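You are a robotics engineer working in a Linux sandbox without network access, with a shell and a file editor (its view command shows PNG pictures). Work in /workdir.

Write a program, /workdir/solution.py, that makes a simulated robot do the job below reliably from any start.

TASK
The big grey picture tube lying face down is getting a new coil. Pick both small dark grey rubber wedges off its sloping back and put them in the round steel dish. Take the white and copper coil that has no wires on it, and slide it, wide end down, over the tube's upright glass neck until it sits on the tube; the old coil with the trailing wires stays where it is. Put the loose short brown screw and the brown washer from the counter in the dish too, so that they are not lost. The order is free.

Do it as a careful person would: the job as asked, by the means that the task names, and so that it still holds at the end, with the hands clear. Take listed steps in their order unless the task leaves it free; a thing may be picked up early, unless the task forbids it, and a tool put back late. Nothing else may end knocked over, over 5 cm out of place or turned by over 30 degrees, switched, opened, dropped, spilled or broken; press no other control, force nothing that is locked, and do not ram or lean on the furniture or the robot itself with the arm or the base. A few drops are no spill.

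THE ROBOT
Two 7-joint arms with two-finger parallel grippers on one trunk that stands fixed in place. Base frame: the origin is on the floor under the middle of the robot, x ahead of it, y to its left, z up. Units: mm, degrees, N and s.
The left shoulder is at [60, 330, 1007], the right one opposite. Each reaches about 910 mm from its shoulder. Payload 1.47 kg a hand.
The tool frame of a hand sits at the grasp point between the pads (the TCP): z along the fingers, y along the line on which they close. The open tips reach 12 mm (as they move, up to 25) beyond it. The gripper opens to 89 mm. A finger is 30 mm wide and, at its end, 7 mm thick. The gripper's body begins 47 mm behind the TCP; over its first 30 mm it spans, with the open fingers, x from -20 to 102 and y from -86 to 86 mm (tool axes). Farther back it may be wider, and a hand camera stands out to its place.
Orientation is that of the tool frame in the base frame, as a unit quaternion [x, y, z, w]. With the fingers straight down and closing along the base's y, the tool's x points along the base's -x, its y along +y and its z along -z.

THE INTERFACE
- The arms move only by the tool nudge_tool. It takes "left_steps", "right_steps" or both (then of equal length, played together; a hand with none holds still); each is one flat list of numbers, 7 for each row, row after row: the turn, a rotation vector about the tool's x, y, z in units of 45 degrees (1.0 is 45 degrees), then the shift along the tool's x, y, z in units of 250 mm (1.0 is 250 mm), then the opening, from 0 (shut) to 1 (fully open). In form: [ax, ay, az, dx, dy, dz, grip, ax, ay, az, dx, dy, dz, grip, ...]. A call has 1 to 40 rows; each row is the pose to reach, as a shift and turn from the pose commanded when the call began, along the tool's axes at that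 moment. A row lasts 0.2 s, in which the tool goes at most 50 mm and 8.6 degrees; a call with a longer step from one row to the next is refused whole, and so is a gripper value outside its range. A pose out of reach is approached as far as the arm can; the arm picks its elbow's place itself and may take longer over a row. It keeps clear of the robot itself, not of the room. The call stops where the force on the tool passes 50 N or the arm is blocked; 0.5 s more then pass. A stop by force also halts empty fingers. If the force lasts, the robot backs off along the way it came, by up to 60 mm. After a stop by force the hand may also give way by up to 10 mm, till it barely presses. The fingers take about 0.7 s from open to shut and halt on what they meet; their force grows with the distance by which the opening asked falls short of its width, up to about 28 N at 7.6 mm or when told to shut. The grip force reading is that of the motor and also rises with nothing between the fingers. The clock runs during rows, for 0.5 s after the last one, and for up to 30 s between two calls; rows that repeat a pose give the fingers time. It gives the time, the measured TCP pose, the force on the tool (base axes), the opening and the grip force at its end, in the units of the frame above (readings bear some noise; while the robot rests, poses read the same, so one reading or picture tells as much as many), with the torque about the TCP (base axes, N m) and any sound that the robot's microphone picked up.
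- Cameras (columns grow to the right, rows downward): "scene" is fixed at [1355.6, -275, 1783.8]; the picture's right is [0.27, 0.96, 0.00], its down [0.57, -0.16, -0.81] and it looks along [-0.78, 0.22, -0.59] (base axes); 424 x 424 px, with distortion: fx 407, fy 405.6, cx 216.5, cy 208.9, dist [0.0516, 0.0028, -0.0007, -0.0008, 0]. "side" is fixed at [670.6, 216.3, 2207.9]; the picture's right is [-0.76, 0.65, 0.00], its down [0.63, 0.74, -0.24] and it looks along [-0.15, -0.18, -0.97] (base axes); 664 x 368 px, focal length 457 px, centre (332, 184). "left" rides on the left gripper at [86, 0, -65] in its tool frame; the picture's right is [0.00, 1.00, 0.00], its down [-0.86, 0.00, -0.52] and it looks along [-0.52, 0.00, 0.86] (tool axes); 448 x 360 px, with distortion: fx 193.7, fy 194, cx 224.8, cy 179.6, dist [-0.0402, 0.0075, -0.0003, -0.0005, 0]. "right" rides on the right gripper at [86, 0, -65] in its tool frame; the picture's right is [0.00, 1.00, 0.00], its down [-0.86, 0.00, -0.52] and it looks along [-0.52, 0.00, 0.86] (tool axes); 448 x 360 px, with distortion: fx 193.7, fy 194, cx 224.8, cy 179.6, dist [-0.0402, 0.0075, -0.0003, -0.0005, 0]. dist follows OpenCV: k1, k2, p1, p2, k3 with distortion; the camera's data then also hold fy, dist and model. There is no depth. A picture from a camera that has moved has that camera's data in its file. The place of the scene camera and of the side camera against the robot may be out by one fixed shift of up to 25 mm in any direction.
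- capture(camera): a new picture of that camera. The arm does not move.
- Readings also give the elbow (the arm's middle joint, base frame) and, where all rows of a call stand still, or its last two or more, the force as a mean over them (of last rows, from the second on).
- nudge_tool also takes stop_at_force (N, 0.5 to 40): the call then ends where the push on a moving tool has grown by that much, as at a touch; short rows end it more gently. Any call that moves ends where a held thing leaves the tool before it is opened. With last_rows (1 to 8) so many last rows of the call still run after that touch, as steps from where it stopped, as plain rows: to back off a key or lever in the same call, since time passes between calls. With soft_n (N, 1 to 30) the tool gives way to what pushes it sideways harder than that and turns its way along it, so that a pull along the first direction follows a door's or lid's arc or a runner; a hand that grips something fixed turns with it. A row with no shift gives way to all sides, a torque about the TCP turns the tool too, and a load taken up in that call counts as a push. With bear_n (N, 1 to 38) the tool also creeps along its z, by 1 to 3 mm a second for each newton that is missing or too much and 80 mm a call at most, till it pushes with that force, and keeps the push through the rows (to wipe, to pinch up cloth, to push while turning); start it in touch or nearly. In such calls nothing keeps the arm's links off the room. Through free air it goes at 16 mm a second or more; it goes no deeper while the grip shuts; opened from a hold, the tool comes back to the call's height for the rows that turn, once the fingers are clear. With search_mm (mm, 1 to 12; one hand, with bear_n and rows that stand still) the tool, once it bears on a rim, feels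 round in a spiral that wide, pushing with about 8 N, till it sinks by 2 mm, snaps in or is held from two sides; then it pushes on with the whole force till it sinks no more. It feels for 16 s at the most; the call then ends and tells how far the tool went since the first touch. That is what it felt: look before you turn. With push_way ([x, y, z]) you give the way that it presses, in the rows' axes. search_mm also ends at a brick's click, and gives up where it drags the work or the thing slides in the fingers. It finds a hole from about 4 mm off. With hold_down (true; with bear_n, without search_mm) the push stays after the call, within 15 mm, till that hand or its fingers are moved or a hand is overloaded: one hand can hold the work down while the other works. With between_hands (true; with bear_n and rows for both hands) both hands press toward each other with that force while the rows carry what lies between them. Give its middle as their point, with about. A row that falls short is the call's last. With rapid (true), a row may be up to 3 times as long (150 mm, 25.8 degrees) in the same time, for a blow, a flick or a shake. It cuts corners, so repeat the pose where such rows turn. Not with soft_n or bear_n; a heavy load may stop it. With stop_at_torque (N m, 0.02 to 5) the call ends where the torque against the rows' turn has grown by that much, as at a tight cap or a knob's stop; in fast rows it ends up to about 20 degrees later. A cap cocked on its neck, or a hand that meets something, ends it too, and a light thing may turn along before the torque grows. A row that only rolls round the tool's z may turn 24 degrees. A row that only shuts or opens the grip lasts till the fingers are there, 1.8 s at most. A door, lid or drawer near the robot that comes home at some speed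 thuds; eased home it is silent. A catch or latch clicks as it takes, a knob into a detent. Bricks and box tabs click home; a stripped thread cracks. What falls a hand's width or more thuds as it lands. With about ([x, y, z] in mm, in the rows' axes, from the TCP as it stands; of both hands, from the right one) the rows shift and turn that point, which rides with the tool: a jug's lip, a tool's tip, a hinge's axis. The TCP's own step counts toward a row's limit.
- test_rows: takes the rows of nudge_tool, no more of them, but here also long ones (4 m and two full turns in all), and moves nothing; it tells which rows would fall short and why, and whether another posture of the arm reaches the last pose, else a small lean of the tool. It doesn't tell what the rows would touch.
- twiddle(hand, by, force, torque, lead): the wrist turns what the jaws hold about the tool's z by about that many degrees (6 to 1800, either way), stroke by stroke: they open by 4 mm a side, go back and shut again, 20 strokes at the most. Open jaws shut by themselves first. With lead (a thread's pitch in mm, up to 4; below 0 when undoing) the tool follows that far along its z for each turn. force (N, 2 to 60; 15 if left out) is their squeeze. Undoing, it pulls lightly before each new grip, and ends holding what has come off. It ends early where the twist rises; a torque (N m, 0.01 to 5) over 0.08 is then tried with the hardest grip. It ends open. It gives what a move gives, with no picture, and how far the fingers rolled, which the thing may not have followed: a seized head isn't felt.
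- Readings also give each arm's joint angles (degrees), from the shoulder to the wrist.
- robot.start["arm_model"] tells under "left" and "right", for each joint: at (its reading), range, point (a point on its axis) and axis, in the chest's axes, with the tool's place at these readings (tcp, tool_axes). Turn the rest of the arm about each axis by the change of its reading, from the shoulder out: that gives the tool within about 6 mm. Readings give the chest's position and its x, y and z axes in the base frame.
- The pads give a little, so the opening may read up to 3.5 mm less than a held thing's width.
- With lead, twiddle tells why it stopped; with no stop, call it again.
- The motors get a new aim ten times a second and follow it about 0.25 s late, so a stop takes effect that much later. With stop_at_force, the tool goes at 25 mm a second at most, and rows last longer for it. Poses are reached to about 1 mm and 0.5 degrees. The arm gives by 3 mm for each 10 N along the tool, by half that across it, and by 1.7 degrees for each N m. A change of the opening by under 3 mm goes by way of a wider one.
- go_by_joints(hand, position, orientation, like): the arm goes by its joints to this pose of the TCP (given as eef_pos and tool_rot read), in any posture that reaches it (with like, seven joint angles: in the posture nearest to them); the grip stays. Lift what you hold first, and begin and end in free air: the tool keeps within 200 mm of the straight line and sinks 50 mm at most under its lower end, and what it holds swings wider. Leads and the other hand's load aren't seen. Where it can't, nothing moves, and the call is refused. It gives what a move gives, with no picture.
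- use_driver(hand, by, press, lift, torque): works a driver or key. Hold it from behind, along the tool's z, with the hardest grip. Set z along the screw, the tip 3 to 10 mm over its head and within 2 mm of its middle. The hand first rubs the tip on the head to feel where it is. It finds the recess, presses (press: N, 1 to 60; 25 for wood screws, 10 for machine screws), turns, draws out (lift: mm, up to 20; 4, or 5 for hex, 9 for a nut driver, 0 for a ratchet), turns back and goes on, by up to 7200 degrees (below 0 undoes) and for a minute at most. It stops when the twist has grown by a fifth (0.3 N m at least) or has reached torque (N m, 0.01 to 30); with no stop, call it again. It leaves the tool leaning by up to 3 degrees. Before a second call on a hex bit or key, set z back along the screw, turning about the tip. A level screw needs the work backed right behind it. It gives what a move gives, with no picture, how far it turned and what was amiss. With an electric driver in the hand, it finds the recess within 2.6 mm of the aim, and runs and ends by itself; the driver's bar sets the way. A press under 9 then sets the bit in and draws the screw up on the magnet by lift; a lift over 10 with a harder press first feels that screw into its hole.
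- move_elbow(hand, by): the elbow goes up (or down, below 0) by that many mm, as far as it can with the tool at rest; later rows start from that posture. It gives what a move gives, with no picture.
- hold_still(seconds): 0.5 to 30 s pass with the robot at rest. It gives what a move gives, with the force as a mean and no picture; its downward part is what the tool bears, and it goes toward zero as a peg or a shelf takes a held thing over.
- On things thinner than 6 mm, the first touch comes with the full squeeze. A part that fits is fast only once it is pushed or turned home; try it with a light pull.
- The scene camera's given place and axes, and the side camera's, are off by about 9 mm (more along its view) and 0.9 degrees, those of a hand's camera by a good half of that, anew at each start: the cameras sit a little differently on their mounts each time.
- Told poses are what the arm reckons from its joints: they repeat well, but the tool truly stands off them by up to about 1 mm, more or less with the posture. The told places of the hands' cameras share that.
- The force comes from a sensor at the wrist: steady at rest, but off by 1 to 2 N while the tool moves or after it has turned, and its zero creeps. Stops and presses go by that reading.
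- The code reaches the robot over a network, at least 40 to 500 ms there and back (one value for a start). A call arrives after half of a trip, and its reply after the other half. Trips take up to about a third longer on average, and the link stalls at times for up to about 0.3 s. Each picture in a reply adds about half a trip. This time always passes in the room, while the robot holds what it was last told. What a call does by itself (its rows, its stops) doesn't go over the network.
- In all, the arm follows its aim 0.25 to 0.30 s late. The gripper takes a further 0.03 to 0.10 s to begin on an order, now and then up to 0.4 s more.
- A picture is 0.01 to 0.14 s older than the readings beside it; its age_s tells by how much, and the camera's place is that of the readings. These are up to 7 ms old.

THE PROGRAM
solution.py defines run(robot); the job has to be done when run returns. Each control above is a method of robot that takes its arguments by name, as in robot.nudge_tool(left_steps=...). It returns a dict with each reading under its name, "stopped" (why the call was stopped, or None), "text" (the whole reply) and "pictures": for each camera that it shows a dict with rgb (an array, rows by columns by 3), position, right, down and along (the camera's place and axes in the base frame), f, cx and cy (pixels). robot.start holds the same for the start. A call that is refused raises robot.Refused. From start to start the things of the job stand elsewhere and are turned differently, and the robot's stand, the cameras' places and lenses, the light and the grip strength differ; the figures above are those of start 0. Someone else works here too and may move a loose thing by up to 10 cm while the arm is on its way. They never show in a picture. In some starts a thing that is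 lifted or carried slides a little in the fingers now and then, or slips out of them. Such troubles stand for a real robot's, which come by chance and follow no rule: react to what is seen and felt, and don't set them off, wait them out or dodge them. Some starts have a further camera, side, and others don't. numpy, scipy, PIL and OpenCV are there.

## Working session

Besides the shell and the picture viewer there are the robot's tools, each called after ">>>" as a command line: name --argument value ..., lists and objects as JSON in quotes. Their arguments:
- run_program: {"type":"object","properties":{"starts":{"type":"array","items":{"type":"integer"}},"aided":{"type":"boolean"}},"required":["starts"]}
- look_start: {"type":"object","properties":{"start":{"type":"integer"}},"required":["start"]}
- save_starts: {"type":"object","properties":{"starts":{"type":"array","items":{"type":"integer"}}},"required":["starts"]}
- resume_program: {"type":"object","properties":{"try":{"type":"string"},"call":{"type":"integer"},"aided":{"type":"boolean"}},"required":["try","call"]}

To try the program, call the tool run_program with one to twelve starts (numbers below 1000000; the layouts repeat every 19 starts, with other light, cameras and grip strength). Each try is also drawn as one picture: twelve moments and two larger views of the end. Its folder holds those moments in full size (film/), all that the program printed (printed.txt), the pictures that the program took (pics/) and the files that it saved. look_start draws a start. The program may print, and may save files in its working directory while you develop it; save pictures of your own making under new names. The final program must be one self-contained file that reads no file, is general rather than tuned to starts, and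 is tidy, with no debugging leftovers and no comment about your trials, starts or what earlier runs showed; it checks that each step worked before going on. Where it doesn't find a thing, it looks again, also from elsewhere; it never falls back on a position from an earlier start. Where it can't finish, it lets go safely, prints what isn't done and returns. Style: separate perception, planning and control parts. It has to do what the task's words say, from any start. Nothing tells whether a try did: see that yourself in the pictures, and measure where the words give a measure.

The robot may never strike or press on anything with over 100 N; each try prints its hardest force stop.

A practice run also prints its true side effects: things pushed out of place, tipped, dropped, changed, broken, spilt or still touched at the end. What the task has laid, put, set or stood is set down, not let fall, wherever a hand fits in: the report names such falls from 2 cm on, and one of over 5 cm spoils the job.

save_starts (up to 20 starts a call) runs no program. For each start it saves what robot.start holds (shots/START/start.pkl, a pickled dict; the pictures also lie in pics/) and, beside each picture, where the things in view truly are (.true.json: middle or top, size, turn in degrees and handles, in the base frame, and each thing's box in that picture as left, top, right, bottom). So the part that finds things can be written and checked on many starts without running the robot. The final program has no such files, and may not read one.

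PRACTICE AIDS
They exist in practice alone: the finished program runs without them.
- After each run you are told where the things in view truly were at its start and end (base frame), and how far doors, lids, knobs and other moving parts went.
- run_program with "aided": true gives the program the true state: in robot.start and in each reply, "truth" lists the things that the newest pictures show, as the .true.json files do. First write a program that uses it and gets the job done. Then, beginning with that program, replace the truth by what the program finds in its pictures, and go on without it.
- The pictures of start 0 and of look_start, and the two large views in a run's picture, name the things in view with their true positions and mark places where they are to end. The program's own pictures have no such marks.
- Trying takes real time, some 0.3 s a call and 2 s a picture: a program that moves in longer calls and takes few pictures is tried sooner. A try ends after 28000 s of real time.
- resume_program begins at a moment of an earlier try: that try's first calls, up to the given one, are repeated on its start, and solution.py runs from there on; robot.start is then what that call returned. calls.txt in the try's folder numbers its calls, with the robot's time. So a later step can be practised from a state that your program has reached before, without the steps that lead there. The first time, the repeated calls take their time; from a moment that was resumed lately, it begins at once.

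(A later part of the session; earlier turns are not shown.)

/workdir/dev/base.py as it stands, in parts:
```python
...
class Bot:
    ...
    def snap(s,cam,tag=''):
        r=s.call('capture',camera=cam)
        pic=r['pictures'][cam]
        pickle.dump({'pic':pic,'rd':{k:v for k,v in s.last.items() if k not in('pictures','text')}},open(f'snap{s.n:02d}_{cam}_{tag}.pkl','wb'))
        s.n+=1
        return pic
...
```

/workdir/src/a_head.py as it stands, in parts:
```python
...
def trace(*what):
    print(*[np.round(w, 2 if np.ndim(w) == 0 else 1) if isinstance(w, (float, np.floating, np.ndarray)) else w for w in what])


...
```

>>> run_program --starts '[20,24,27,19,21,23]'

```text
start 20: the program ran to its end; ended at 471 s after 266 calls; force stops 0; side effects: flat screwdriver was pushed out of place; cross screwdriver was pushed out of place; spare yoke was dropped, not set down; picture: runs/011_start20/film.png
truly, at the start (base frame, mm): rubber wedge middle [523.0, 327.0, 1050.0], turned 163.0 degrees; steel parts dish middle [521.0, -96.0, 921.0], turned 86.0 degrees; rubber wedge middle [576.0, 216.0, 1052.0], turned -112.0 degrees; spare yoke middle [786.0, -89.0, 955.0], turned 146.0 degrees; picture tube middle [637.0, 296.0, 1066.0], turned -90.0 degrees; tube screw middle [484.0, -394.0, 911.0], turned 101.0 degrees; tube washer middle [564.0, -422.0, 901.0], turned 97.0 degrees; lid middle [590.0, -505.0, 1110.0], turned -90.0 degrees; enamel mug middle [470.0, -505.0, 940.0], turned -180.0 degrees; water bottle middle [590.0, -505.0, 1006.0], turned -90.0 degrees; kettle lid middle [478.0, -655.0, 1037.0], turned 180.0 degrees; degaussing lead middle [675.0, 333.0, 1006.0]; stove kettle middle [495.0, -655.0, 1012.0], turned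 180.0 degrees
truly, at the end (base frame, mm): rubber wedge middle [548.0, -81.0, 921.0], turned 140.0 degrees; steel parts dish middle [521.0, -96.0, 921.0], turned 86.0 degrees; rubber wedge middle [502.0, -112.0, 920.0], turned -154.0 degrees; spare yoke middle [885.0, -353.0, 970.0], turned -143.0 degrees; picture tube middle [637.0, 296.0, 1066.0], turned -90.0 degrees; tube screw middle [537.0, -121.0, 925.0], turned -19.0 degrees; tube washer middle [507.0, -74.0, 915.0], turned -134.0 degrees; lid middle [590.0, -505.0, 1110.0], turned -90.0 degrees; kettle lid middle [478.0, -655.0, 1037.0], turned 180.0 degrees; water bottle middle [590.0, -505.0, 1006.0], turned -90.0 degrees; enamel mug middle [470.0, -505.0, 940.0], turned -180.0 degrees
truly, parts that move: kitchen scale tare button slides from 0 (shut) to 2 (open) mm: -0 at the start, -0 to -0 on the way, -0 at the end
[ 481.    40.3 1320.5] -25 40 0.0 [-0.1  0.4  0.5] 
snap 64 survey t 398.0
   l [ 559.8  179.4 1329.9] -5 30 0.0 [ 0.1 -0.4  1. ] 
snap 65 survey t 400.3
   l [ 520.3  420.7 1341. ] -15 35 0.0 [0.2 0.2 0.4] 
snap 66 survey t 402.9
   l [ 359.8  400.1 1349.4] 0 45 0.0 [0.3 0.2 0.6] 
   r [ 429.6 -419.7 1299.8] 15 38 0.0 [ 0.1  1.  -0.8] 
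snap 67 survey t 407.4
   r [ 580.3 -380.9 1279.6] -10 30 0.0 [ 0.   0.6 -0.8] 
snap 68 survey t 409.5
   r [ 539.6 -129.6 1299.5] 5 25 0.0 [ 0.1  0.7 -0.5] 
snap 69 survey t 412.0
   r [ 470.4 -159.9 1319.8] 40 48 0.0 [-0.2  1.6 -0.3] 
snap 70 survey t 414.7
   r [ 359.9 -400.3 1350.9] 0 45 0.0 [ 0.2  1.1 -0.5] 
fitted [ -0.1   5.6 -67. ] 0.15
coil [ 911.4 -360.7 1009. ] 0.3
dish [521.3 -95.7] 0.65
Setback: no coil is in sight.
   l [ 399.6  329.8 1330.6] 0 45 0.0 [-0.1  0.4  0.4] 
snap 71 survey t 420.5
   l [ 480.6  110.3 1329.7] 35 48 0.0 [ 0.  -0.2  0.6] 
snap 72 survey t 423.1
   l [ 540.1  299.9 1330.6] 0 25 0.0 [-0.1  0.3  0.8] 
snap 73 survey t 425.8
   l [ 460.5  480.  1329.6] -40 55 0.0 [0.1 0.2 0.4] 
snap 74 survey t 428.6
   l [ 360.5  399.4 1349.8] 0 45 0.0 [0.  0.2 0.3] 
   r [ 400.4 -329.7 1329.1] 0 45 0.0 [ 0.3  1.1 -0.6] 
snap 75 survey t 433.6
   r [ 519.8 -110.6 1321.2] -35 42 0.0 [-0.2  0.8  0.6] 
snap 76 survey t 436.1
   r [ 619.9 -260.  1289.9] 5 29 0.0 [ 0.2  0.8 -0.9] 
snap 77 survey t 438.8
   r [ 470.1 -479.9 1301.1] 45 55 0.0 [-0.3  1.6 -0.1] 
snap 78 survey t 441.7
   r [ 360.4 -400.2 1350.3] 0 45 0.0 [ 0.   1.  -0.5] 
fitted [ -0.6  -5.1 -67. ] 0.11
coil [ 911.7 -363.6 1009. ] 0.22
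dish [521.2 -95.2] 0.62
Setback: no coil is in sight.
   l [ 429.6  219.5 1330.1] 20 48 0.0 [0.1 0.4 0.2] 
snap 79 survey t 448.5
   l [ 481.6   40.6 1320.4] -25 40 0.0 [-0.1  0.5  0.4] 
snap 80 survey t 451.4
   l [ 559.3  180.6 1329.9] -5 30 0.0 [0.3 0.3 0.5] 
snap 81 survey t 453.5
   l [ 519.   419.8 1339.9] -14 35 0.0 [-0.1  0.3  0.2] 
snap 82 survey t 456.0
   l [ 360.4  400.3 1350.1] -1 45 0.0 [0.3 0.  0. ] 
   r [ 429.5 -420.4 1299.9] 15 38 0.0 [ 0.1  1.  -0.6] 
snap 83 survey t 460.5
   r [ 580.9 -379.3 1279.9] -10 30 0.0 [ 0.2  0.6 -0.7] 
snap 84 survey t 462.6
   r [ 539.4 -130.5 1301.1] 5 25 0.0 [ 0.1  0.7 -1. ] 
snap 85 survey t 465.1
   r [ 470.  -160.4 1319.6] 40 48 0.0 [-0.2  1.2 -0.3] 
snap 86 survey t 467.8
   r [ 360.4 -400.2 1350.6] 0 45 0.0 [ 0.2  1.  -0.7] 
fitted [ -0.    5.7 -67. ] 0.13
coil [ 906.  -373.6 1009. ] 0.31
dish [521.4 -95.4] 0.65
Setback: no coil is in sight.
Not done: 1 x coil.

start 24: the program ran to its end; ended at 356 s after 171 calls; force stops 1, the hardest at 51 N; side effects: none; picture: runs/011_start24/film.png
truly, at the start (base frame, mm): rubber wedge middle [573.0, 327.0, 1050.0], turned 163.0 degrees; steel parts dish middle [497.0, -81.0, 921.0], turned 111.0 degrees; rubber wedge middle [626.0, 216.0, 1052.0], turned -112.0 degrees; spare yoke middle [798.0, -48.0, 955.0], turned -11.0 degrees; picture tube middle [687.0, 296.0, 1066.0], turned -90.0 degrees; tube screw middle [632.0, 21.0, 911.0], turned 141.0 degrees; tube washer middle [542.0, -295.0, 901.0], turned -17.0 degrees; lid middle [640.0, -505.0, 1110.0], turned -90.0 degrees; enamel mug middle [520.0, -505.0, 940.0], turned -180.0 degrees; kettle lid middle [528.0, -655.0, 1037.0], turned 180.0 degrees; water bottle middle [640.0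, -505.0, 1006.0], turned -90.0 degrees
truly, at the end (base frame, mm): rubber wedge middle [518.0, -66.0, 921.0], turned 140.0 degrees; steel parts dish middle [497.0, -81.0, 921.0], turned 111.0 degrees; rubber wedge middle [478.0, -97.0, 920.0], turned -153.0 degrees; spare yoke middle [660.0, 300.0, 1110.0], turned 0.0 degrees; picture tube middle [687.0, 296.0, 1066.0], turned -90.0 degrees; tube screw middle [482.0, -59.0, 925.0], turned 120.0 degrees; tube washer middle [512.0, -106.0, 915.0], turned -53.0 degrees; lid middle [640.0, -505.0, 1110.0], turned -90.0 degrees; kettle lid middle [528.0, -655.0, 1037.0], turned 180.0 degrees
truly, parts that move: kitchen scale tare button slides from 0 (shut) to 2 (open) mm: -0 at the start, -0 to -0 on the way, -0 at the end
1 -58.4 959.8] 12 0 45.5 [ 0.1 -0.1  0.3] 
   r [594.5 -58.5 923.4] 12 0 45.5 [-0.5  0.   0.5] stopped in row 14 (right hand): the force on the tool changed by as much as was asked; the
touch True 0.17
   r [594.7 -58.2 924.2] 12 0 45.5 [0.1 0.1 0. ] 
held 20.8
   r [ 593.3  -59.4 1048.7] 12 0 20.8 [-0.2 -0.1 -0.2] 
store [486.1 -56.7 939.1] 2.68 0.0 0.8
   r [ 486.3  -56.3 1068.2] 3 0 20.8 [ 0.1  0.1 -0.2] 
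snap 40 store t 286.0
dish [499.5 -82.4] 0.69
   r [485.2 -58.9 979.6] 3 0 20.8 [0.1 0.2 0. ] 
   r [485.5 -58.2 939.7] 3 0 20.8 [0.3 0.5 0.6] stopped in row 16 (right hand): the force on the tool changed by as much as was asked; the
touch True -0.64
   r [ 485.3  -58.6 1069. ] 2 0 29.6 [-0.1  0.3  0. ] 
snap 41 store t 298.8
in dish 0.95 1.0
grasp coil left [ 793.7  -45.8 1009.7] -15.03 60 0.07
   r [ 361.4 -402.  1348.7] 0 45 29.1 [ 0.6 -0.4  0. ] 
   l [ 718.7  -24.7 1090.2] -15 60 73.3 [ 0.1  0.  -0.4] 
snap 42 find_again t 310.0
coil [ 798.6  -48.8 1009.9] 0.96
   l [ 792.3  -47.6 1045.4] -15 60 73.3 [0.  0.2 0. ] 
snap 43 find_again t 314.9
coil [ 799.   -49.3 1009.9] 0.97
   l [ 792.9  -48.3 1047.3] -15 60 73.3 [ 0.  -0.2  0.5] 
   l [ 792.8  -47.3 1009.5] -15 60 73.3 [ 0.1 -0.2  1. ] stopped in row 15 (left hand): the force on the tool changed by as much as was asked; the 
touch True 0.19
   l [ 793.2  -47.2 1012.5] -15 60 73.3 [-0.3  0.3 -0.1] 
held 51.2
   l [ 792.8  -47.7 1070.5] -15 60 51.2 [ 0.1  0.2 -4.8] 
snap 44 take t 324.8
collar [-0.1 -0.1  0. ] 0.9
   l [ 654.9  300.4 1367.2] -3 60 51.2 [ 0.1  0.6 -4.8] 
snap 45 seat t 332.5
collar [ 0.6 -0.4  0. ] 0.92
   l [ 654.3  300.1 1367. ] -3 60 51.2 [ 0.1  0.1 -4.3] 
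   l [ 654.5  300.1 1242.1] -3 60 51.2 [ 0.2 -0.1 -4.4] 
snap 46 centre_on_neck t 339.8
collar [-0.   0.2 -1.5] 0.94
tip [ 0.7 -0.2 -5.6] 0.92
   l [ 655.5  300.  1243.3] -3 60 51.2 [-0.1  0.1 -4.3] 
snap 47 centre_on_neck t 341.2
collar [0.1 0.3 0. ] 0.94
tip [-0.3 -0.5 -6.8] 0.95
   l [ 654.8  299.6 1242.9] -3 60 51.2 [-0.1 -0.1 -4.8] 
snap 48 centre_on_neck t 342.7
collar [ 0.2 -0.3  0. ] 0.94
tip [-0.1  0.2 -6.4] 0.95
   l [ 654.6  300.1 1167.9] -3 60 51.2 [-0.3  0.  -2.7] stopped in row 28 (left hand): the force on the tool changed by as much as was asked; the 
seat True 68.55
   l [ 577.2  303.7 1213.2] -3 60 69.2 [0.  0.2 0. ] 
snap 49 seat t 352.7
fitted [ -2.4   0.1 -62.5] 0.59
   l [ 359.6  398.9 1350. ] 0 45 69.2 [ 0.3 -0.2 -0.4] 
Done: the coil sits on the tube; the wedges, the screw and the washer are in the dish.

start 27: the program ran to its end; ended at 572 s after 315 calls; force stops 1, the hardest at 50 N; side effects: none; picture: runs/011_start27/film.png
truly, at the start (base frame, mm): rubber wedge middle [623.0, 277.0, 1050.0], turned 163.0 degrees; steel parts dish middle [550.0, -212.0, 921.0], turned 58.0 degrees; rubber wedge middle [676.0, 166.0, 1052.0], turned -112.0 degrees; spare yoke middle [752.0, -221.0, 955.0], turned -82.0 degrees; picture tube middle [737.0, 246.0, 1066.0], turned -90.0 degrees; tube screw middle [542.0, -363.0, 911.0], turned -50.0 degrees; tube washer middle [712.0, -329.0, 901.0], turned -24.0 degrees; lid middle [690.0, -555.0, 1110.0], turned -90.0 degrees
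truly, at the end (base frame, mm): rubber wedge middle [546.0, -245.0, 921.0], turned 138.0 degrees; steel parts dish middle [556.0, -211.0, 921.0], turned 60.0 degrees; rubber wedge middle [583.0, -198.0, 920.0], turned -161.0 degrees; spare yoke middle [711.0, 250.0, 1110.0], turned -43.0 degrees; picture tube middle [737.0, 246.0, 1066.0], turned -90.0 degrees; tube screw middle [539.0, -191.0, 925.0], turned -78.0 degrees; tube washer middle [576.0, -225.0, 915.0], turned -9.0 degrees; lid middle [690.0, -555.0, 1110.0], turned -90.0 degrees
truly, parts that move: kitchen scale tare button slides from 0 (shut) to 2 (open) mm: -0 at the start, -0 to -0 on the way, -0 at the end
19.2 1329.1] 20 48 0.0 [-0.2  0.8  0.4] 
snap 81 survey t 498.4
   l [ 480.5   40.5 1319.9] -25 40 0.0 [-0.3  0.1  0.5] 
snap 82 survey t 501.3
   l [ 559.7  180.4 1330.7] -5 30 0.0 [-0.7  0.1  0.1] 
snap 83 survey t 503.4
   l [ 520.8  419.3 1339.7] -15 35 0.0 [-0.2 -0.1  0.5] 
snap 84 survey t 506.0
   l [ 359.9  401.1 1349.2] 0 45 0.0 [-0.4  0.7  0.4] 
   r [ 429.6 -419.8 1299.1] 15 38 0.0 [-0.5 -0.2  0.1] 
snap 85 survey t 510.5
   r [ 580.4 -379.9 1281.2] -10 30 0.0 [-0.4  0.   0.2] 
snap 86 survey t 512.6
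   r [ 539.4 -129.7 1300.6] 5 25 0.0 [-0.1 -0.1 -0.4] 
snap 87 survey t 515.2
   r [ 469.8 -159.8 1319.6] 40 48 0.0 [-0.3 -0.1 -0.1] 
snap 88 survey t 517.9
   r [ 360.  -400.  1350.2] 0 45 0.0 [-0.2 -0.2  0.5] 
fitted [  2.1   1.8 -65.5] 0.17
coil [ 753.5 -221.1 1009.4] 0.83
dish [ 554.7 -213.1] 0.66
brass [1175.3   19.2] 596.25 -0.04 0.51
brass [1209.6 -222.4] 373.5 0.37 0.7
brass [1139.4   26.1] 342.0 0.13 0.91
brass [ 772.  -653.5] 258.75 0.24 1.0
brass [1170.6 -140.1] 171.0 0.34 0.71
grasp coil left [ 747.1 -216.  1008.4] -38.47 65 0.85
   l [ 684.2 -164.4 1080.6] -38 65 72.9 [0.3 0.1 0.6] 
snap 89 find_again t 529.7
coil [ 753.  -218.9 1009.4] 0.93
   l [ 746.2 -213.5 1045.4] -38 65 72.9 [ 0.1  0.  -0.1] 
snap 90 find_again t 534.3
coil [ 752.9 -218.8 1009.4] 0.94
   l [ 746.1 -213.4 1044.1] -39 65 72.9 [0.1 0.1 0.1] 
   l [ 747.  -213.8 1009.5] -39 65 72.9 [ 0.4 -0.5  1. ] stopped in row 15 (left hand): the force on the tool changed by as much as was asked; the 
touch True -1.1
   l [ 747.1 -214.  1012.6] -39 65 72.9 [ 0.1 -0.2 -0.2] 
held 51.4
   l [ 747.2 -214.  1070. ] -39 65 51.4 [ 0.1 -0.1 -4.8] 
snap 91 take t 543.7
collar [ 2.5 -1.2  1.5] 0.64
   l [ 698.8  252.2 1363.4] -7 65 51.4 [ 0.   0.3 -4.4] 
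snap 92 seat t 551.5
collar [ 0.5 -0.1 -1.5] 0.88
   l [ 699.1  250.8 1363.3] -7 65 51.4 [-0.2  0.5 -4.8] 
   l [ 698.7  250.2 1241.8] -7 65 51.4 [-0.1 -0.3 -4.5] 
snap 93 centre_on_neck t 558.4
collar [0.3 0.5 0. ] 0.88
tip [-1.   0.9 -8.1] 0.88
   l [ 697.7  251.3 1241.9] -7 65 51.4 [ 0.  -0.1 -4.4] 
snap 94 centre_on_neck t 559.6
collar [ 0.3 -0.4 -1.5] 0.89
tip [-0.4 -0.  -6.7] 0.84
   l [ 697.8  251.4 1168.9] -7 65 51.4 [-0.7  0.1 -2.7] stopped in row 28 (left hand): the force on the tool changed by as much as was asked; the 
seat True 66.25
   l [ 616.7  261.1 1207. ] -7 65 69.2 [ 0.2 -0.1 -0.1] 
snap 95 seat t 569.2
fitted [ -4.    0.7 -62.5] 0.45
   l [ 358.9  399.7 1349.4] 0 45 69.2 [-0.4  0.  -0.3] 
Not done: 1 x screw or washer.

start 19: the program ran to its end; ended at 499 s after 238 calls; force stops 0; side effects: none; picture: runs/011_start19/film.png
truly, at the start (base frame, mm): rubber wedge middle [573.0, 277.0, 1050.0], turned 163.0 degrees; steel parts dish middle [619.0, -139.0, 921.0], turned -92.0 degrees; rubber wedge middle [626.0, 166.0, 1052.0], turned -112.0 degrees; spare yoke middle [817.0, -90.0, 955.0], turned -86.0 degrees; picture tube middle [687.0, 246.0, 1066.0], turned -90.0 degrees; tube screw middle [636.0, -439.0, 911.0], turned -169.0 degrees; tube washer middle [483.0, -455.0, 901.0], turned -43.0 degrees; lid middle [640.0, -555.0, 1110.0], turned -90.0 degrees; enamel mug middle [520.0, -555.0, 940.0], turned -180.0 degrees
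truly, at the end (base frame, mm): rubber wedge middle [636.0, -122.0, 921.0], turned 142.0 degrees; steel parts dish middle [619.0, -139.0, 921.0], turned -92.0 degrees; rubber wedge middle [581.0, -148.0, 920.0], turned -159.0 degrees; spare yoke middle [660.0, 250.0, 1110.0], turned -76.0 degrees; picture tube middle [687.0, 246.0, 1066.0], turned -90.0 degrees; tube screw middle [633.0, -163.0, 925.0], turned -96.0 degrees; tube washer middle [593.0, -157.0, 923.0], turned 24.0 degrees; lid middle [640.0, -555.0, 1110.0], turned -90.0 degrees
truly, parts that move: kitchen scale tare button slides from 0 (shut) to 2 (open) mm: -0 at the start, -0 to -0 on the way, -0 at the end
0
   r [ 635.  -441.9  959.5] 4 0 45.6 [ 0.  -0.2  0.1] 
snap 68 find_again t 412.3
brass [ 633.6 -441.2] 468.0 0.64 1.0
brass [ 662.1 -522.8] 272.25 0.12 0.99
   r [ 633.7 -441.1  960. ] 4 0 45.6 [ 0.1 -0.1  0.1] 
   r [ 633.7 -440.8  922.2] 4 0 45.6 [-0.1  0.1  0.5] stopped in row 15 (right hand): the force on the tool changed by as much as was asked; the
touch True 1.34
   r [ 633.8 -440.7  923.4] 4 0 45.6 [-0.1 -0.1 -0.1] 
held 20.8
   r [ 634.7 -440.8 1048.4] 4 0 20.8 [-0.1  0.  -0.4] 
store [ 631.7 -167.3  939. ] 75.88 0.0 -0.4
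   r [ 630.5 -167.4 1069.5] 76 0 20.8 [-0.2  0.  -0.4] 
snap 69 store t 427.4
dish [ 618.5 -142.1] 0.73
   r [ 633.  -166.7  978. ] 76 0 20.8 [-0.1  0.   0. ] 
   r [ 632.6 -165.6  938. ] 76 0 20.8 [ 0.  -0.3  0.3] stopped in row 16 (right hand): the force on the tool changed by as much as was asked; the
touch True 1.04
   r [ 632.6 -167.  1068.9] 76 0 29.2 [-0.2  0.   0.1] 
snap 70 store t 440.9
in dish 0.95 1.0
grasp coil left [ 808.3  -90.2 1009.7] -17.23 60 0.07
   r [ 359.5 -399.1 1350.6] 0 45 29.2 [ 3.9 -0.1 -0.7] 
   l [ 734.4  -66.5 1091.2] -17 60 72.9 [-0.5 -0.1  0. ] 
snap 71 find_again t 452.9
coil [ 814.8  -89.5 1009.9] 0.96
   l [ 809.   -88.5 1045.8] -17 60 72.9 [ 0.3 -0.1 -0.1] 
snap 72 find_again t 458.1
coil [ 815.5  -90.  1009.9] 0.97
   l [ 808.9  -88.6 1045.6] -17 60 72.9 [0.1 0.2 0. ] 
   l [ 810.   -88.2 1009. ] -17 60 72.9 [ 0.2 -0.3  0.8] stopped in row 16 (left hand): the force on the tool changed by as much as was asked; the 
touch True 0.66
   l [ 810.1  -88.3 1011.6] -17 60 72.9 [ 0.1 -0.1  0.1] 
held 59.2
   l [ 810.3  -88.  1070. ] -18 60 59.2 [ 0.3 -0.2 -4.8] 
snap 73 take t 468.4
collar [-0.4  2.7  1.5] 0.86
   l [ 652.6  247.6 1364.9] -8 60 59.2 [ 0.2 -0.1 -4.6] 
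snap 74 seat t 476.1
collar [ 0.8 -0.1 -1.5] 0.9
   l [ 652.6  247.5 1365. ] -8 60 59.2 [ 0.2 -0.3 -4.6] 
   l [ 652.6  246.6 1242.9] -8 60 59.2 [ 0.1  0.  -4.7] 
snap 75 centre_on_neck t 483.5
collar [0.5 0.4 0. ] 0.93
tip [-0.6  1.3 -8. ] 0.92
   l [ 652.1  248.2 1243.1] -7 60 59.2 [ 0.2  0.  -4.8] 
snap 76 centre_on_neck t 485.1
collar [ 0.2 -0.2  0. ] 0.92
tip [ 0.1 -0.3 -8.2] 0.91
   l [ 652.2  248.2 1167.8] -8 60 59.2 [-0.1 -0.1 -2.6] stopped in row 28 (left hand): the force on the tool changed by as much as was asked; the 
seat True 67.1
   l [ 575.1  258.7 1212.6] -8 60 76.9 [ 0.3 -0.1 -0.1] 
snap 77 seat t 495.5
fitted [ -4.2   0.6 -61. ] 0.64
   l [ 359.7  399.6 1350. ] 0 45 76.9 [ 0.1  0.2 -0.1] 
Not done: 1 x rubber wedge.

start 21: the program ran to its end; ended at 637 s after 325 calls; force stops 0; side effects: none; picture: runs/011_start21/film.png
truly, at the start (base frame, mm): rubber wedge middle [573.0, 377.0, 1050.0], turned 163.0 degrees; steel parts dish middle [501.0, -1.0, 921.0], turned 178.0 degrees; rubber wedge middle [626.0, 266.0, 1052.0], turned -112.0 degrees; spare yoke middle [721.0, -131.0, 955.0], turned 35.0 degrees; picture tube middle [687.0, 346.0, 1066.0], turned -90.0 degrees; tube screw middle [672.0, -336.0, 911.0], turned -118.0 degrees; tube washer middle [575.0, -213.0, 901.0], turned 46.0 degrees; lid middle [640.0, -455.0, 1110.0], turned -90.0 degrees; enamel mug middle [520.0, -455.0, 940.0], turned -180.0 degrees; kettle lid middle [528.0, -605.0, 1037.0], turned 180.0 degrees; water bottle middle [640.0, -455.0, 1006.0], turned -90.0 degrees; stove kettle middle [545.0, -605.0, 1012.0], turned 180.0 degrees
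truly, at the end (base frame, mm): rubber wedge middle [573.0, 377.0, 1050.0], turned 163.0 degrees; steel parts dish middle [501.0, -1.0, 921.0], turned 178.0 degrees; rubber wedge middle [626.0, 266.0, 1052.0], turned -112.0 degrees; spare yoke middle [660.0, 350.0, 1110.0], turned 72.0 degrees; picture tube middle [687.0, 346.0, 1066.0], turned -90.0 degrees; tube screw middle [532.0, 16.0, 925.0], turned -68.0 degrees; tube washer middle [478.0, -16.0, 915.0], turned 51.0 degrees; lid middle [640.0, -455.0, 1110.0], turned -90.0 degrees; kettle lid middle [528.0, -605.0, 1037.0], turned 180.0 degrees
truly, parts that move: kitchen scale tare button slides from 0 (shut) to 2 (open) mm: -0 at the start, -0 to -0 on the way, -0 at the end
43.2] 569.25 0.54 1.0
   r [ 600.9 -148.2  961.7] 34 20 46.0 [-0.2 -0.1 -0.2] 
   r [ 611.5 -141.4  927.2] 34 20 46.0 [ 0.3 -0.7  0.6] stopped in row 15 (right hand): the force on the tool changed by as much as was asked; the
touch True 0.69
   r [ 610.6 -141.4  928. ] 34 20 46.0 [ 0.3 -0.2  0.1] 
held 25.6
   r [ 575.2 -165.1 1044.8] 34 20 25.6 [ 0.  -0.1  0.1] 
store [484.  -12.9 942.9] 36.79 20.0 -1.0
   r [ 458.2  -32.4 1067.2] 37 20 25.6 [-0.2  0.2  0.3] 
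snap 96 store t 566.2
dish [501.   -3.5] 0.61
   r [479.4 -16.3 983.4] 37 20 25.6 [ 0.3 -0.4 -0.2] 
   r [479.  -15.7 942.9] 37 20 25.6 [ 0.4 -0.1  0.7] stopped in row 16 (right hand): the force on the tool changed by as much as was asked; the
touch True -0.03
   r [ 454.5  -34.2 1067.6] 37 20 34.4 [ 0.3 -0.4  0.5] 
snap 97 store t 579.2
in dish 0.82 1.0
grasp coil left [ 715.1 -129.7 1010.1] -35.06 60 0.0
   r [ 360.9 -400.4 1349.3] 0 45 34.4 [0.5 0.  0.3] 
   l [ 651.   -85.4 1091.3] -35 60 73.2 [ 0.7 -0.9 -1. ] 
snap 98 find_again t 590.5
coil [ 719.6 -130.2 1010.3] 0.95
   l [ 714.3 -126.6 1046.3] -35 60 73.2 [-0.1 -0.2  0. ] 
snap 99 find_again t 595.3
coil [ 719.8 -130.6 1010.3] 0.95
   l [ 714.2 -126.6 1046.2] -35 60 73.2 [0.  0.  0.1] 
   l [ 714.7 -126.8 1010.3] -35 60 73.2 [ 0.5 -0.1  1. ] stopped in row 15 (left hand): the force on the tool changed by as much as was asked; the 
touch True -0.15
   l [ 714.7 -126.7 1013.3] -35 60 73.2 [0.1 0.1 0.1] 
held 54.0
   l [ 714.6 -126.7 1071.4] -35 59 54.0 [-0.1  0.  -4.7] 
snap 100 take t 605.3
collar [ 0.  -1.1  1.5] 0.83
   l [ 651.5  351.4 1363. ] 2 60 54.0 [ 0.4  0.1 -5.1] 
snap 101 seat t 613.8
collar [-1.4 -0.3 -1.5] 0.87
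   l [ 653.1  350.  1362.6] 2 60 54.0 [ 0.5 -0.1 -5.1] 
   l [ 652.5  350.5 1243.1] 2 60 54.0 [ 0.1  0.  -4.4] 
snap 102 centre_on_neck t 621.0
collar [-0.3  0.2  0. ] 0.88
tip [-0.7  0.3 -8.5] 0.91
   l [ 652.5  350.5 1243.3] 2 60 54.0 [ 0.1 -0.1 -4.6] 
snap 103 centre_on_neck t 622.5
collar [-0.  0.  0.] 0.9
tip [-0.7  0.3 -8.7] 0.91
   l [ 651.8  351.3 1243. ] 2 60 54.0 [ 0.1  0.  -4.6] 
snap 104 centre_on_neck t 623.9
collar [ 0.  -0.1  0. ] 0.9
tip [ 0.1 -0.4 -8.4] 0.9
   l [ 651.   350.9 1168.8] 2 60 54.0 [ 0.   0.5 -2.5] stopped in row 27 (left hand): the force on the tool changed by as much as was asked; the 
seat True 65.82
   l [ 573.2  348.4 1214.1] 2 60 71.6 [-0.1  0.1  0. ] 
snap 105 seat t 634.0
fitted [ -4.4   0.1 -61. ] 0.61
   l [ 359.9  398.8 1349.6] 0 45 71.6 [-0.5  0.4  0.7] 
Not done: 2 x rubber wedge.

start 23: the program ran to its end; ended at 348 s after 137 calls; force stops 0; side effects: none; picture: runs/011_start23/film.png
truly, at the start (base frame, mm): rubber wedge middle [573.0, 277.0, 1050.0], turned 163.0 degrees; steel parts dish middle [494.0, -238.0, 921.0], turned 60.0 degrees; rubber wedge middle [626.0, 166.0, 1052.0], turned -112.0 degrees; spare yoke middle [847.0, -127.0, 955.0], turned 158.0 degrees; picture tube middle [687.0, 246.0, 1066.0], turned -90.0 degrees; tube screw middle [631.0, -322.0, 911.0], turned 62.0 degrees; tube washer middle [561.0, -427.0, 901.0], turned -60.0 degrees; lid middle [640.0, -555.0, 1110.0], turned -90.0 degrees; enamel mug middle [520.0, -555.0, 940.0], turned -180.0 degrees
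truly, at the end (base frame, mm): rubber wedge middle [482.0, -265.0, 921.0], turned 126.0 degrees; steel parts dish middle [494.0, -238.0, 921.0], turned 60.0 degrees; rubber wedge middle [523.0, -225.0, 920.0], turned -168.0 degrees; spare yoke middle [660.0, 250.0, 1110.0], turned -166.0 degrees; picture tube middle [687.0, 246.0, 1066.0], turned -90.0 degrees; tube screw middle [511.0, -268.0, 925.0], turned 69.0 degrees; tube washer middle [479.0, -211.0, 915.0], turned -92.0 degrees; lid middle [640.0, -555.0, 1110.0], turned -90.0 degrees
  r [ 764.9 -144.8 1091.3] 15 60 72.4 [0.1 0.  0.4] 
snap 24 find_again t 249.8
coil [ 846.6 -126.2 1009.7] 0.9
   r [ 840.6 -127.5 1045.6] 15 60 72.4 [-0.1 -0.1  0.1] 
snap 25 find_again t 255.8
coil [ 847.3 -126.6 1009.7] 0.97
   r [ 841.  -128.3 1045.9] 14 60 72.4 [-0.1 -0.1  0.1] 
   r [ 841.4 -128.  1009.4] 14 60 72.4 [-0.3  0.5  0.8] stopped in row 15 (right hand): the force on the tool changed by as much as was asked; the
touch True 0.08
   r [ 841.6 -128.  1012.5] 14 60 72.4 [-0.1  0.3  0.1] 
held 58.1
   r [ 841.6 -128.4 1069.9] 15 60 58.1 [ 0.2 -0.1 -4.5] 
snap 26 take t 267.5
collar [ 0.7 -3.6  0. ] 0.93
   r [ 636.8 -112.8 1074.8] 20 60 58.1 [ 0.1 -0.2 -5.1] 
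   r [ 637.6 -112.3 1013. ] 20 60 58.1 [ 0.1 -0.1 -2.9] stopped in row 23 (right hand): the force on the tool changed by as much as was asked; the
touch True -0.02
   r [ 562.7 -139.7 1119.6] 21 60 75.5 [ 0.1  0.1 -0.1] 
grasp coil left [ 639.4 -110.  1009.5] -37.21 60 0.0
   r [ 360.7 -400.5 1350.5] 0 45 75.5 [0.1 0.1 0. ] 
   l [ 578.9  -62.2 1090.2] -37 60 72.4 [-0.1  0.  -0.4] 
snap 27 find_again t 294.8
coil [ 643.5 -111.4 1009.7] 0.94
   l [ 638.2 -107.8 1045.5] -37 60 72.4 [-0.3 -0.2  0.1] 
snap 28 find_again t 300.8
coil [ 644.2 -112.1 1009.7] 0.96
   l [ 638.7 -108.3 1045.5] -37 60 72.4 [ 0.2 -0.2 -0.1] 
   l [ 639.1 -108.6 1008.7] -37 60 72.4 [-0.4  0.   0.9] stopped in row 16 (left hand): the force on the tool changed by as much as was asked; the 
touch True 0.78
   l [ 640.2 -108.1 1012. ] -37 60 72.4 [0.1 0.  0.1] 
held 59.2
   l [ 639.4 -108.  1069.4] -37 60 59.2 [ 0.1 -0.1 -4.4] 
snap 29 take t 312.5
collar [1.9 2.6 3. ] 0.82
   l [ 653.5  249.  1362.9] -7 60 59.2 [-0.2 -0.2 -4.3] 
snap 30 seat t 321.1
collar [ 1.1 -0.3 -3. ] 0.91
   l [ 653.1  248.1 1363.7] -7 60 59.2 [ 0.   0.1 -4.3] 
   l [ 653.3  248.4 1241.5] -7 60 59.2 [-0.6 -0.3 -4.8] 
snap 31 centre_on_neck t 329.4
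collar [-0.3  0.4  0. ] 0.94
tip [-2.  -0.4 -7.5] 0.92
   l [ 651.1  248.6 1241.1] -7 60 59.2 [ 0.   0.3 -4.7] 
snap 32 centre_on_neck t 331.6
collar [ 0.6 -0.1  0. ] 0.95
tip [-0.2 -0.3 -7.1] 0.92
   l [ 651.1  247.3 1167.5] -7 60 59.2 [-0.1 -0.1 -2.3] stopped in row 28 (left hand): the force on the tool changed by as much as was asked; the 
seat True 66.44
   l [ 573.3  258.  1212.8] -7 60 76.8 [ 0.3 -0.2 -0.1] 
snap 33 seat t 343.2
fitted [ -5.3  -0.6 -61. ] 0.6
   l [ 360.   399.7 1349.2] 0 46 76.8 [ 0.2 -0.4  0.1] 
Done: the coil sits on the tube; the wedges, the screw and the washer are in the dish.
```

```bash
cd /workdir; cat > dev/lg.sh <<'E'
#!/bin/sh
# compact log of a run
f=/workdir/runs/$1/trace.txt; [ -f $f ] || f=/workdir/runs/$1/printed.txt
grep -v "^   [lr] \|^snap.*survey\|^brass \[1[0-9][0-9][0-9]" $f | sed 's/^snap \([0-9]*\) \([a-z_]*\) t \(.*\)/#\1/' | tr '\n' ';' | sed 's/  */ /g; s/;grasp/\ngrasp/g; s/;Setback/\n  SETBACK/g' | cut -c1-${2:-420}
echo
E
chmod +x dev/lg.sh; dev/lg.sh 011_start20 | head -30; grep -n "left the tool\|blocked" runs/011_*/printed.txt | cut -c1-200
```

```text
counter 899.52 neck [ 611. 300.3 1231.5];coil [ 787.2 -89.8 1009. ] 0.67;dish [521.3 -95.7] 0.63;wedge [522.2 327.2] 342.0 0.59;wedge [577.1 214.2] 69.0 0.51;wedge [1027.5 9. ] 42.0 0.4;wedge [ 998.2 -550.2] 36.0 0.33;brass [ 564. -422.2] 537.75 0.43 1.0;brass [ 921.4 -464.6] 461.25 1.14 0.5;brass [ 484. -395.] 344.25 0.57 1.0;brass [ 207.4 -237.8] 222.75 0.01 0.86
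grasp wedge left [ 508.3 331.7 1066.2] -18.0 35.75 0.2;#8;wedge [522.9 327. ] 345.0 0.64;wedge [579.3 211.9] 75.0 0.61;wedge [480.7 324.9] 189.0 0.25;#9;wedge [579.3 212. ] 75.0 0.6;wedge [544.3 437.1] 276.0 0.3
  SETBACK: the rubber wedge is not where it was seen.;coil [ 787.1 -89.8 1009. ] 0.69;dish [521.9 -95.6] 0.62;wedge [522.2 326.8] 342.0 0.6;wedge [575.5 216.5] 66.0 0.46;wedge [1025.4 5. ] 0.0 0.43;wedge [1017.5 -258.5] 312.0 0.33;brass [ 564.3 -422.5] 535.5 0.44 1.0;brass [ 250.5 -314.8] 407.25 0.07 0.93;brass [ 484.8 -395.9] 321.75 0.45 1.0;brass [282.8 -17.6] 261.0 -0.02 0.63;brass [273.7 297. ] 254.25 -0.07 0.78
grasp wedge left [ 508. 331.4 1066.1] -18.0 36.21 0.2;#18;wedge [523.4 327.2] 345.0 0.64;wedge [579.7 211.6] 75.0 0.62;wedge [543.4 440.3] 276.0 0.31;wedge [479. 325.7] 213.0 0.24;#19;wedge [578.8 212.4] 75.0 0.57;wedge [543.6 436.5] 279.0 0.3
  SETBACK: the rubber wedge is not where it was seen.;coil [ 787.2 -89.5 1009. ] 0.65;dish [521.1 -95.4] 0.63;wedge [522.2 327.3] 342.0 0.59;wedge [577.1 214.7] 69.0 0.47;brass [ 563.7 -421.7] 528.75 0.44 1.0;brass [ 176.9 -230.5] 488.25 -0.01 0.96;brass [ 483.9 -394.5] 351.0 0.59 1.0;brass [ 209.6 -240.2] 312.75 0.0 0.82
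grasp wedge left [ 508.2 331.8 1066.2] -18.0 35.75 0.2;#28;wedge [523.1 327.7] 342.0 0.66;wedge [579.5 211.8] 75.0 0.62;wedge [543.1 440.1] 276.0 0.33;wedge [481.1 324.7] 186.0 0.26;#29;wedge [521.6 327.6] 345.0 0.63;wedge [579. 212.6] 75.0 0.59;wedge [543.7 438.6] 276.0 0.29;touch True 0.42;held 18.8;store [539.1 -76.1 943.3] -40.29 19.67 -1.0;#30;dish [520.1 -98.4] 0.54;touch True -0.2;#31;in dish 0.91 1.0
grasp wedge right [ 571.8 200.9 1066.4] 69.0 36.09 0.25;#32;wedge [576.3 215.1] 69.0 0.54;#33;wedge [575.1 213.8] 69.0 0.57;touch True -2.09;held 18.8;store [ 488.4 -116.2 943.2] 26.53 20.0 -1.0;#34;dish [521.5 -99. ] 0.75;touch True -3.15;#35;in dish 0.89 1.0
grasp brass right [ 561.7 -424.1 926.4] -130.31 20 3.4;#36;brass [ 563.4 -423.3] 517.5 0.43 1.0;brass [ 482.7 -393.8] 384.75 0.64 1.0;#37;brass [ 563. -423.5] 555.75 0.5 1.0;brass [ 483. -393.7] 432.0 0.63 1.0;touch True -0.46;held 25.7;store [510.4 -74.7 941.5] -0.3 20.0 1.07;#38;dish [521.6 -98.2] 0.67;touch True -2.45;#39;in dish 0.95 1.0
grasp brass right [ 483.9 -394.5 922.7] 81.35 0 0.38;#40;brass [ 484.1 -394.6] 391.5 0.67 1.0;#41;brass [ 484. -396.8] 461.25 0.6 1.0;touch True -0.49;held 20.5;store [ 535.6 -122.4 938.2] -36.42 0.0 0.15;#42;dish [520.3 -95.5] 0.48;touch True -0.58;#43;in dish 0.98 1.0
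grasp coil left [ 781.2 -87.6 1008.8] -17.98 60 0.07;#44;coil [ 785.9 -88.1 1009. ] 0.87;#45;coil [ 785.3 -88.3 1009. ] 0.97;touch True -0.17;held 51.5;#46;collar [-0.5 0.5 3. ] 0.93
  SETBACK: the coil slipped out of the fingers.;fitted [ -0.1 5.6 -67. ] 0.15;coil [ 888.9 -360.9 1009. ] 0.25;dish [521.5 -95.8] 0.66
  SETBACK: no coil is in sight.;fitted [ 0.7 -5.1 -67. ] 0.09;coil [ 849.8 -321. 1009. ] 0.24;dish [521.1 -95.4] 0.62
  SETBACK: no coil is in sight.;fitted [ -0.1 5.6 -67. ] 0.15;coil [ 911.4 -360.7 1009. ] 0.3;dish [521.3 -95.7] 0.65
  SETBACK: no coil is in sight.;fitted [ -0.6 -5.1 -67. ] 0.11;coil [ 911.7 -363.6 1009. ] 0.22;dish [521.2 -95.2] 0.62
  SETBACK: no coil is in sight.;fitted [ -0. 5.7 -67. ] 0.13;coil [ 906. -373.6 1009. ] 0.31;dish [521.4 -95.4] 0.65
  SETBACK: no coil is in sight.;Not done: 1 x coil.;

runs/011_start19/printed.txt:54:   r [ 619.8 -135.5 1021.6] 19 20 0.0 [ 0.1 -0.3 -0.1] stopped in row 7 (right hand): the held thing left the tool; the commanded pose is now the
runs/011_start20/printed.txt:238:   l [ 708.8   72.9 1273.4] -12 61 0.0 [-0.5  1.5  1.3] stopped in row 15 (left hand): the held thing left the tool; the commanded pose is now the
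runs/011_start21/printed.txt:302:   r [ 579.8 -115.5 1048.9] 37 0 0.0 [ 0.   0.  -0.1] stopped in row 12 (right hand): the held thing left the tool; the commanded pose is now th
```

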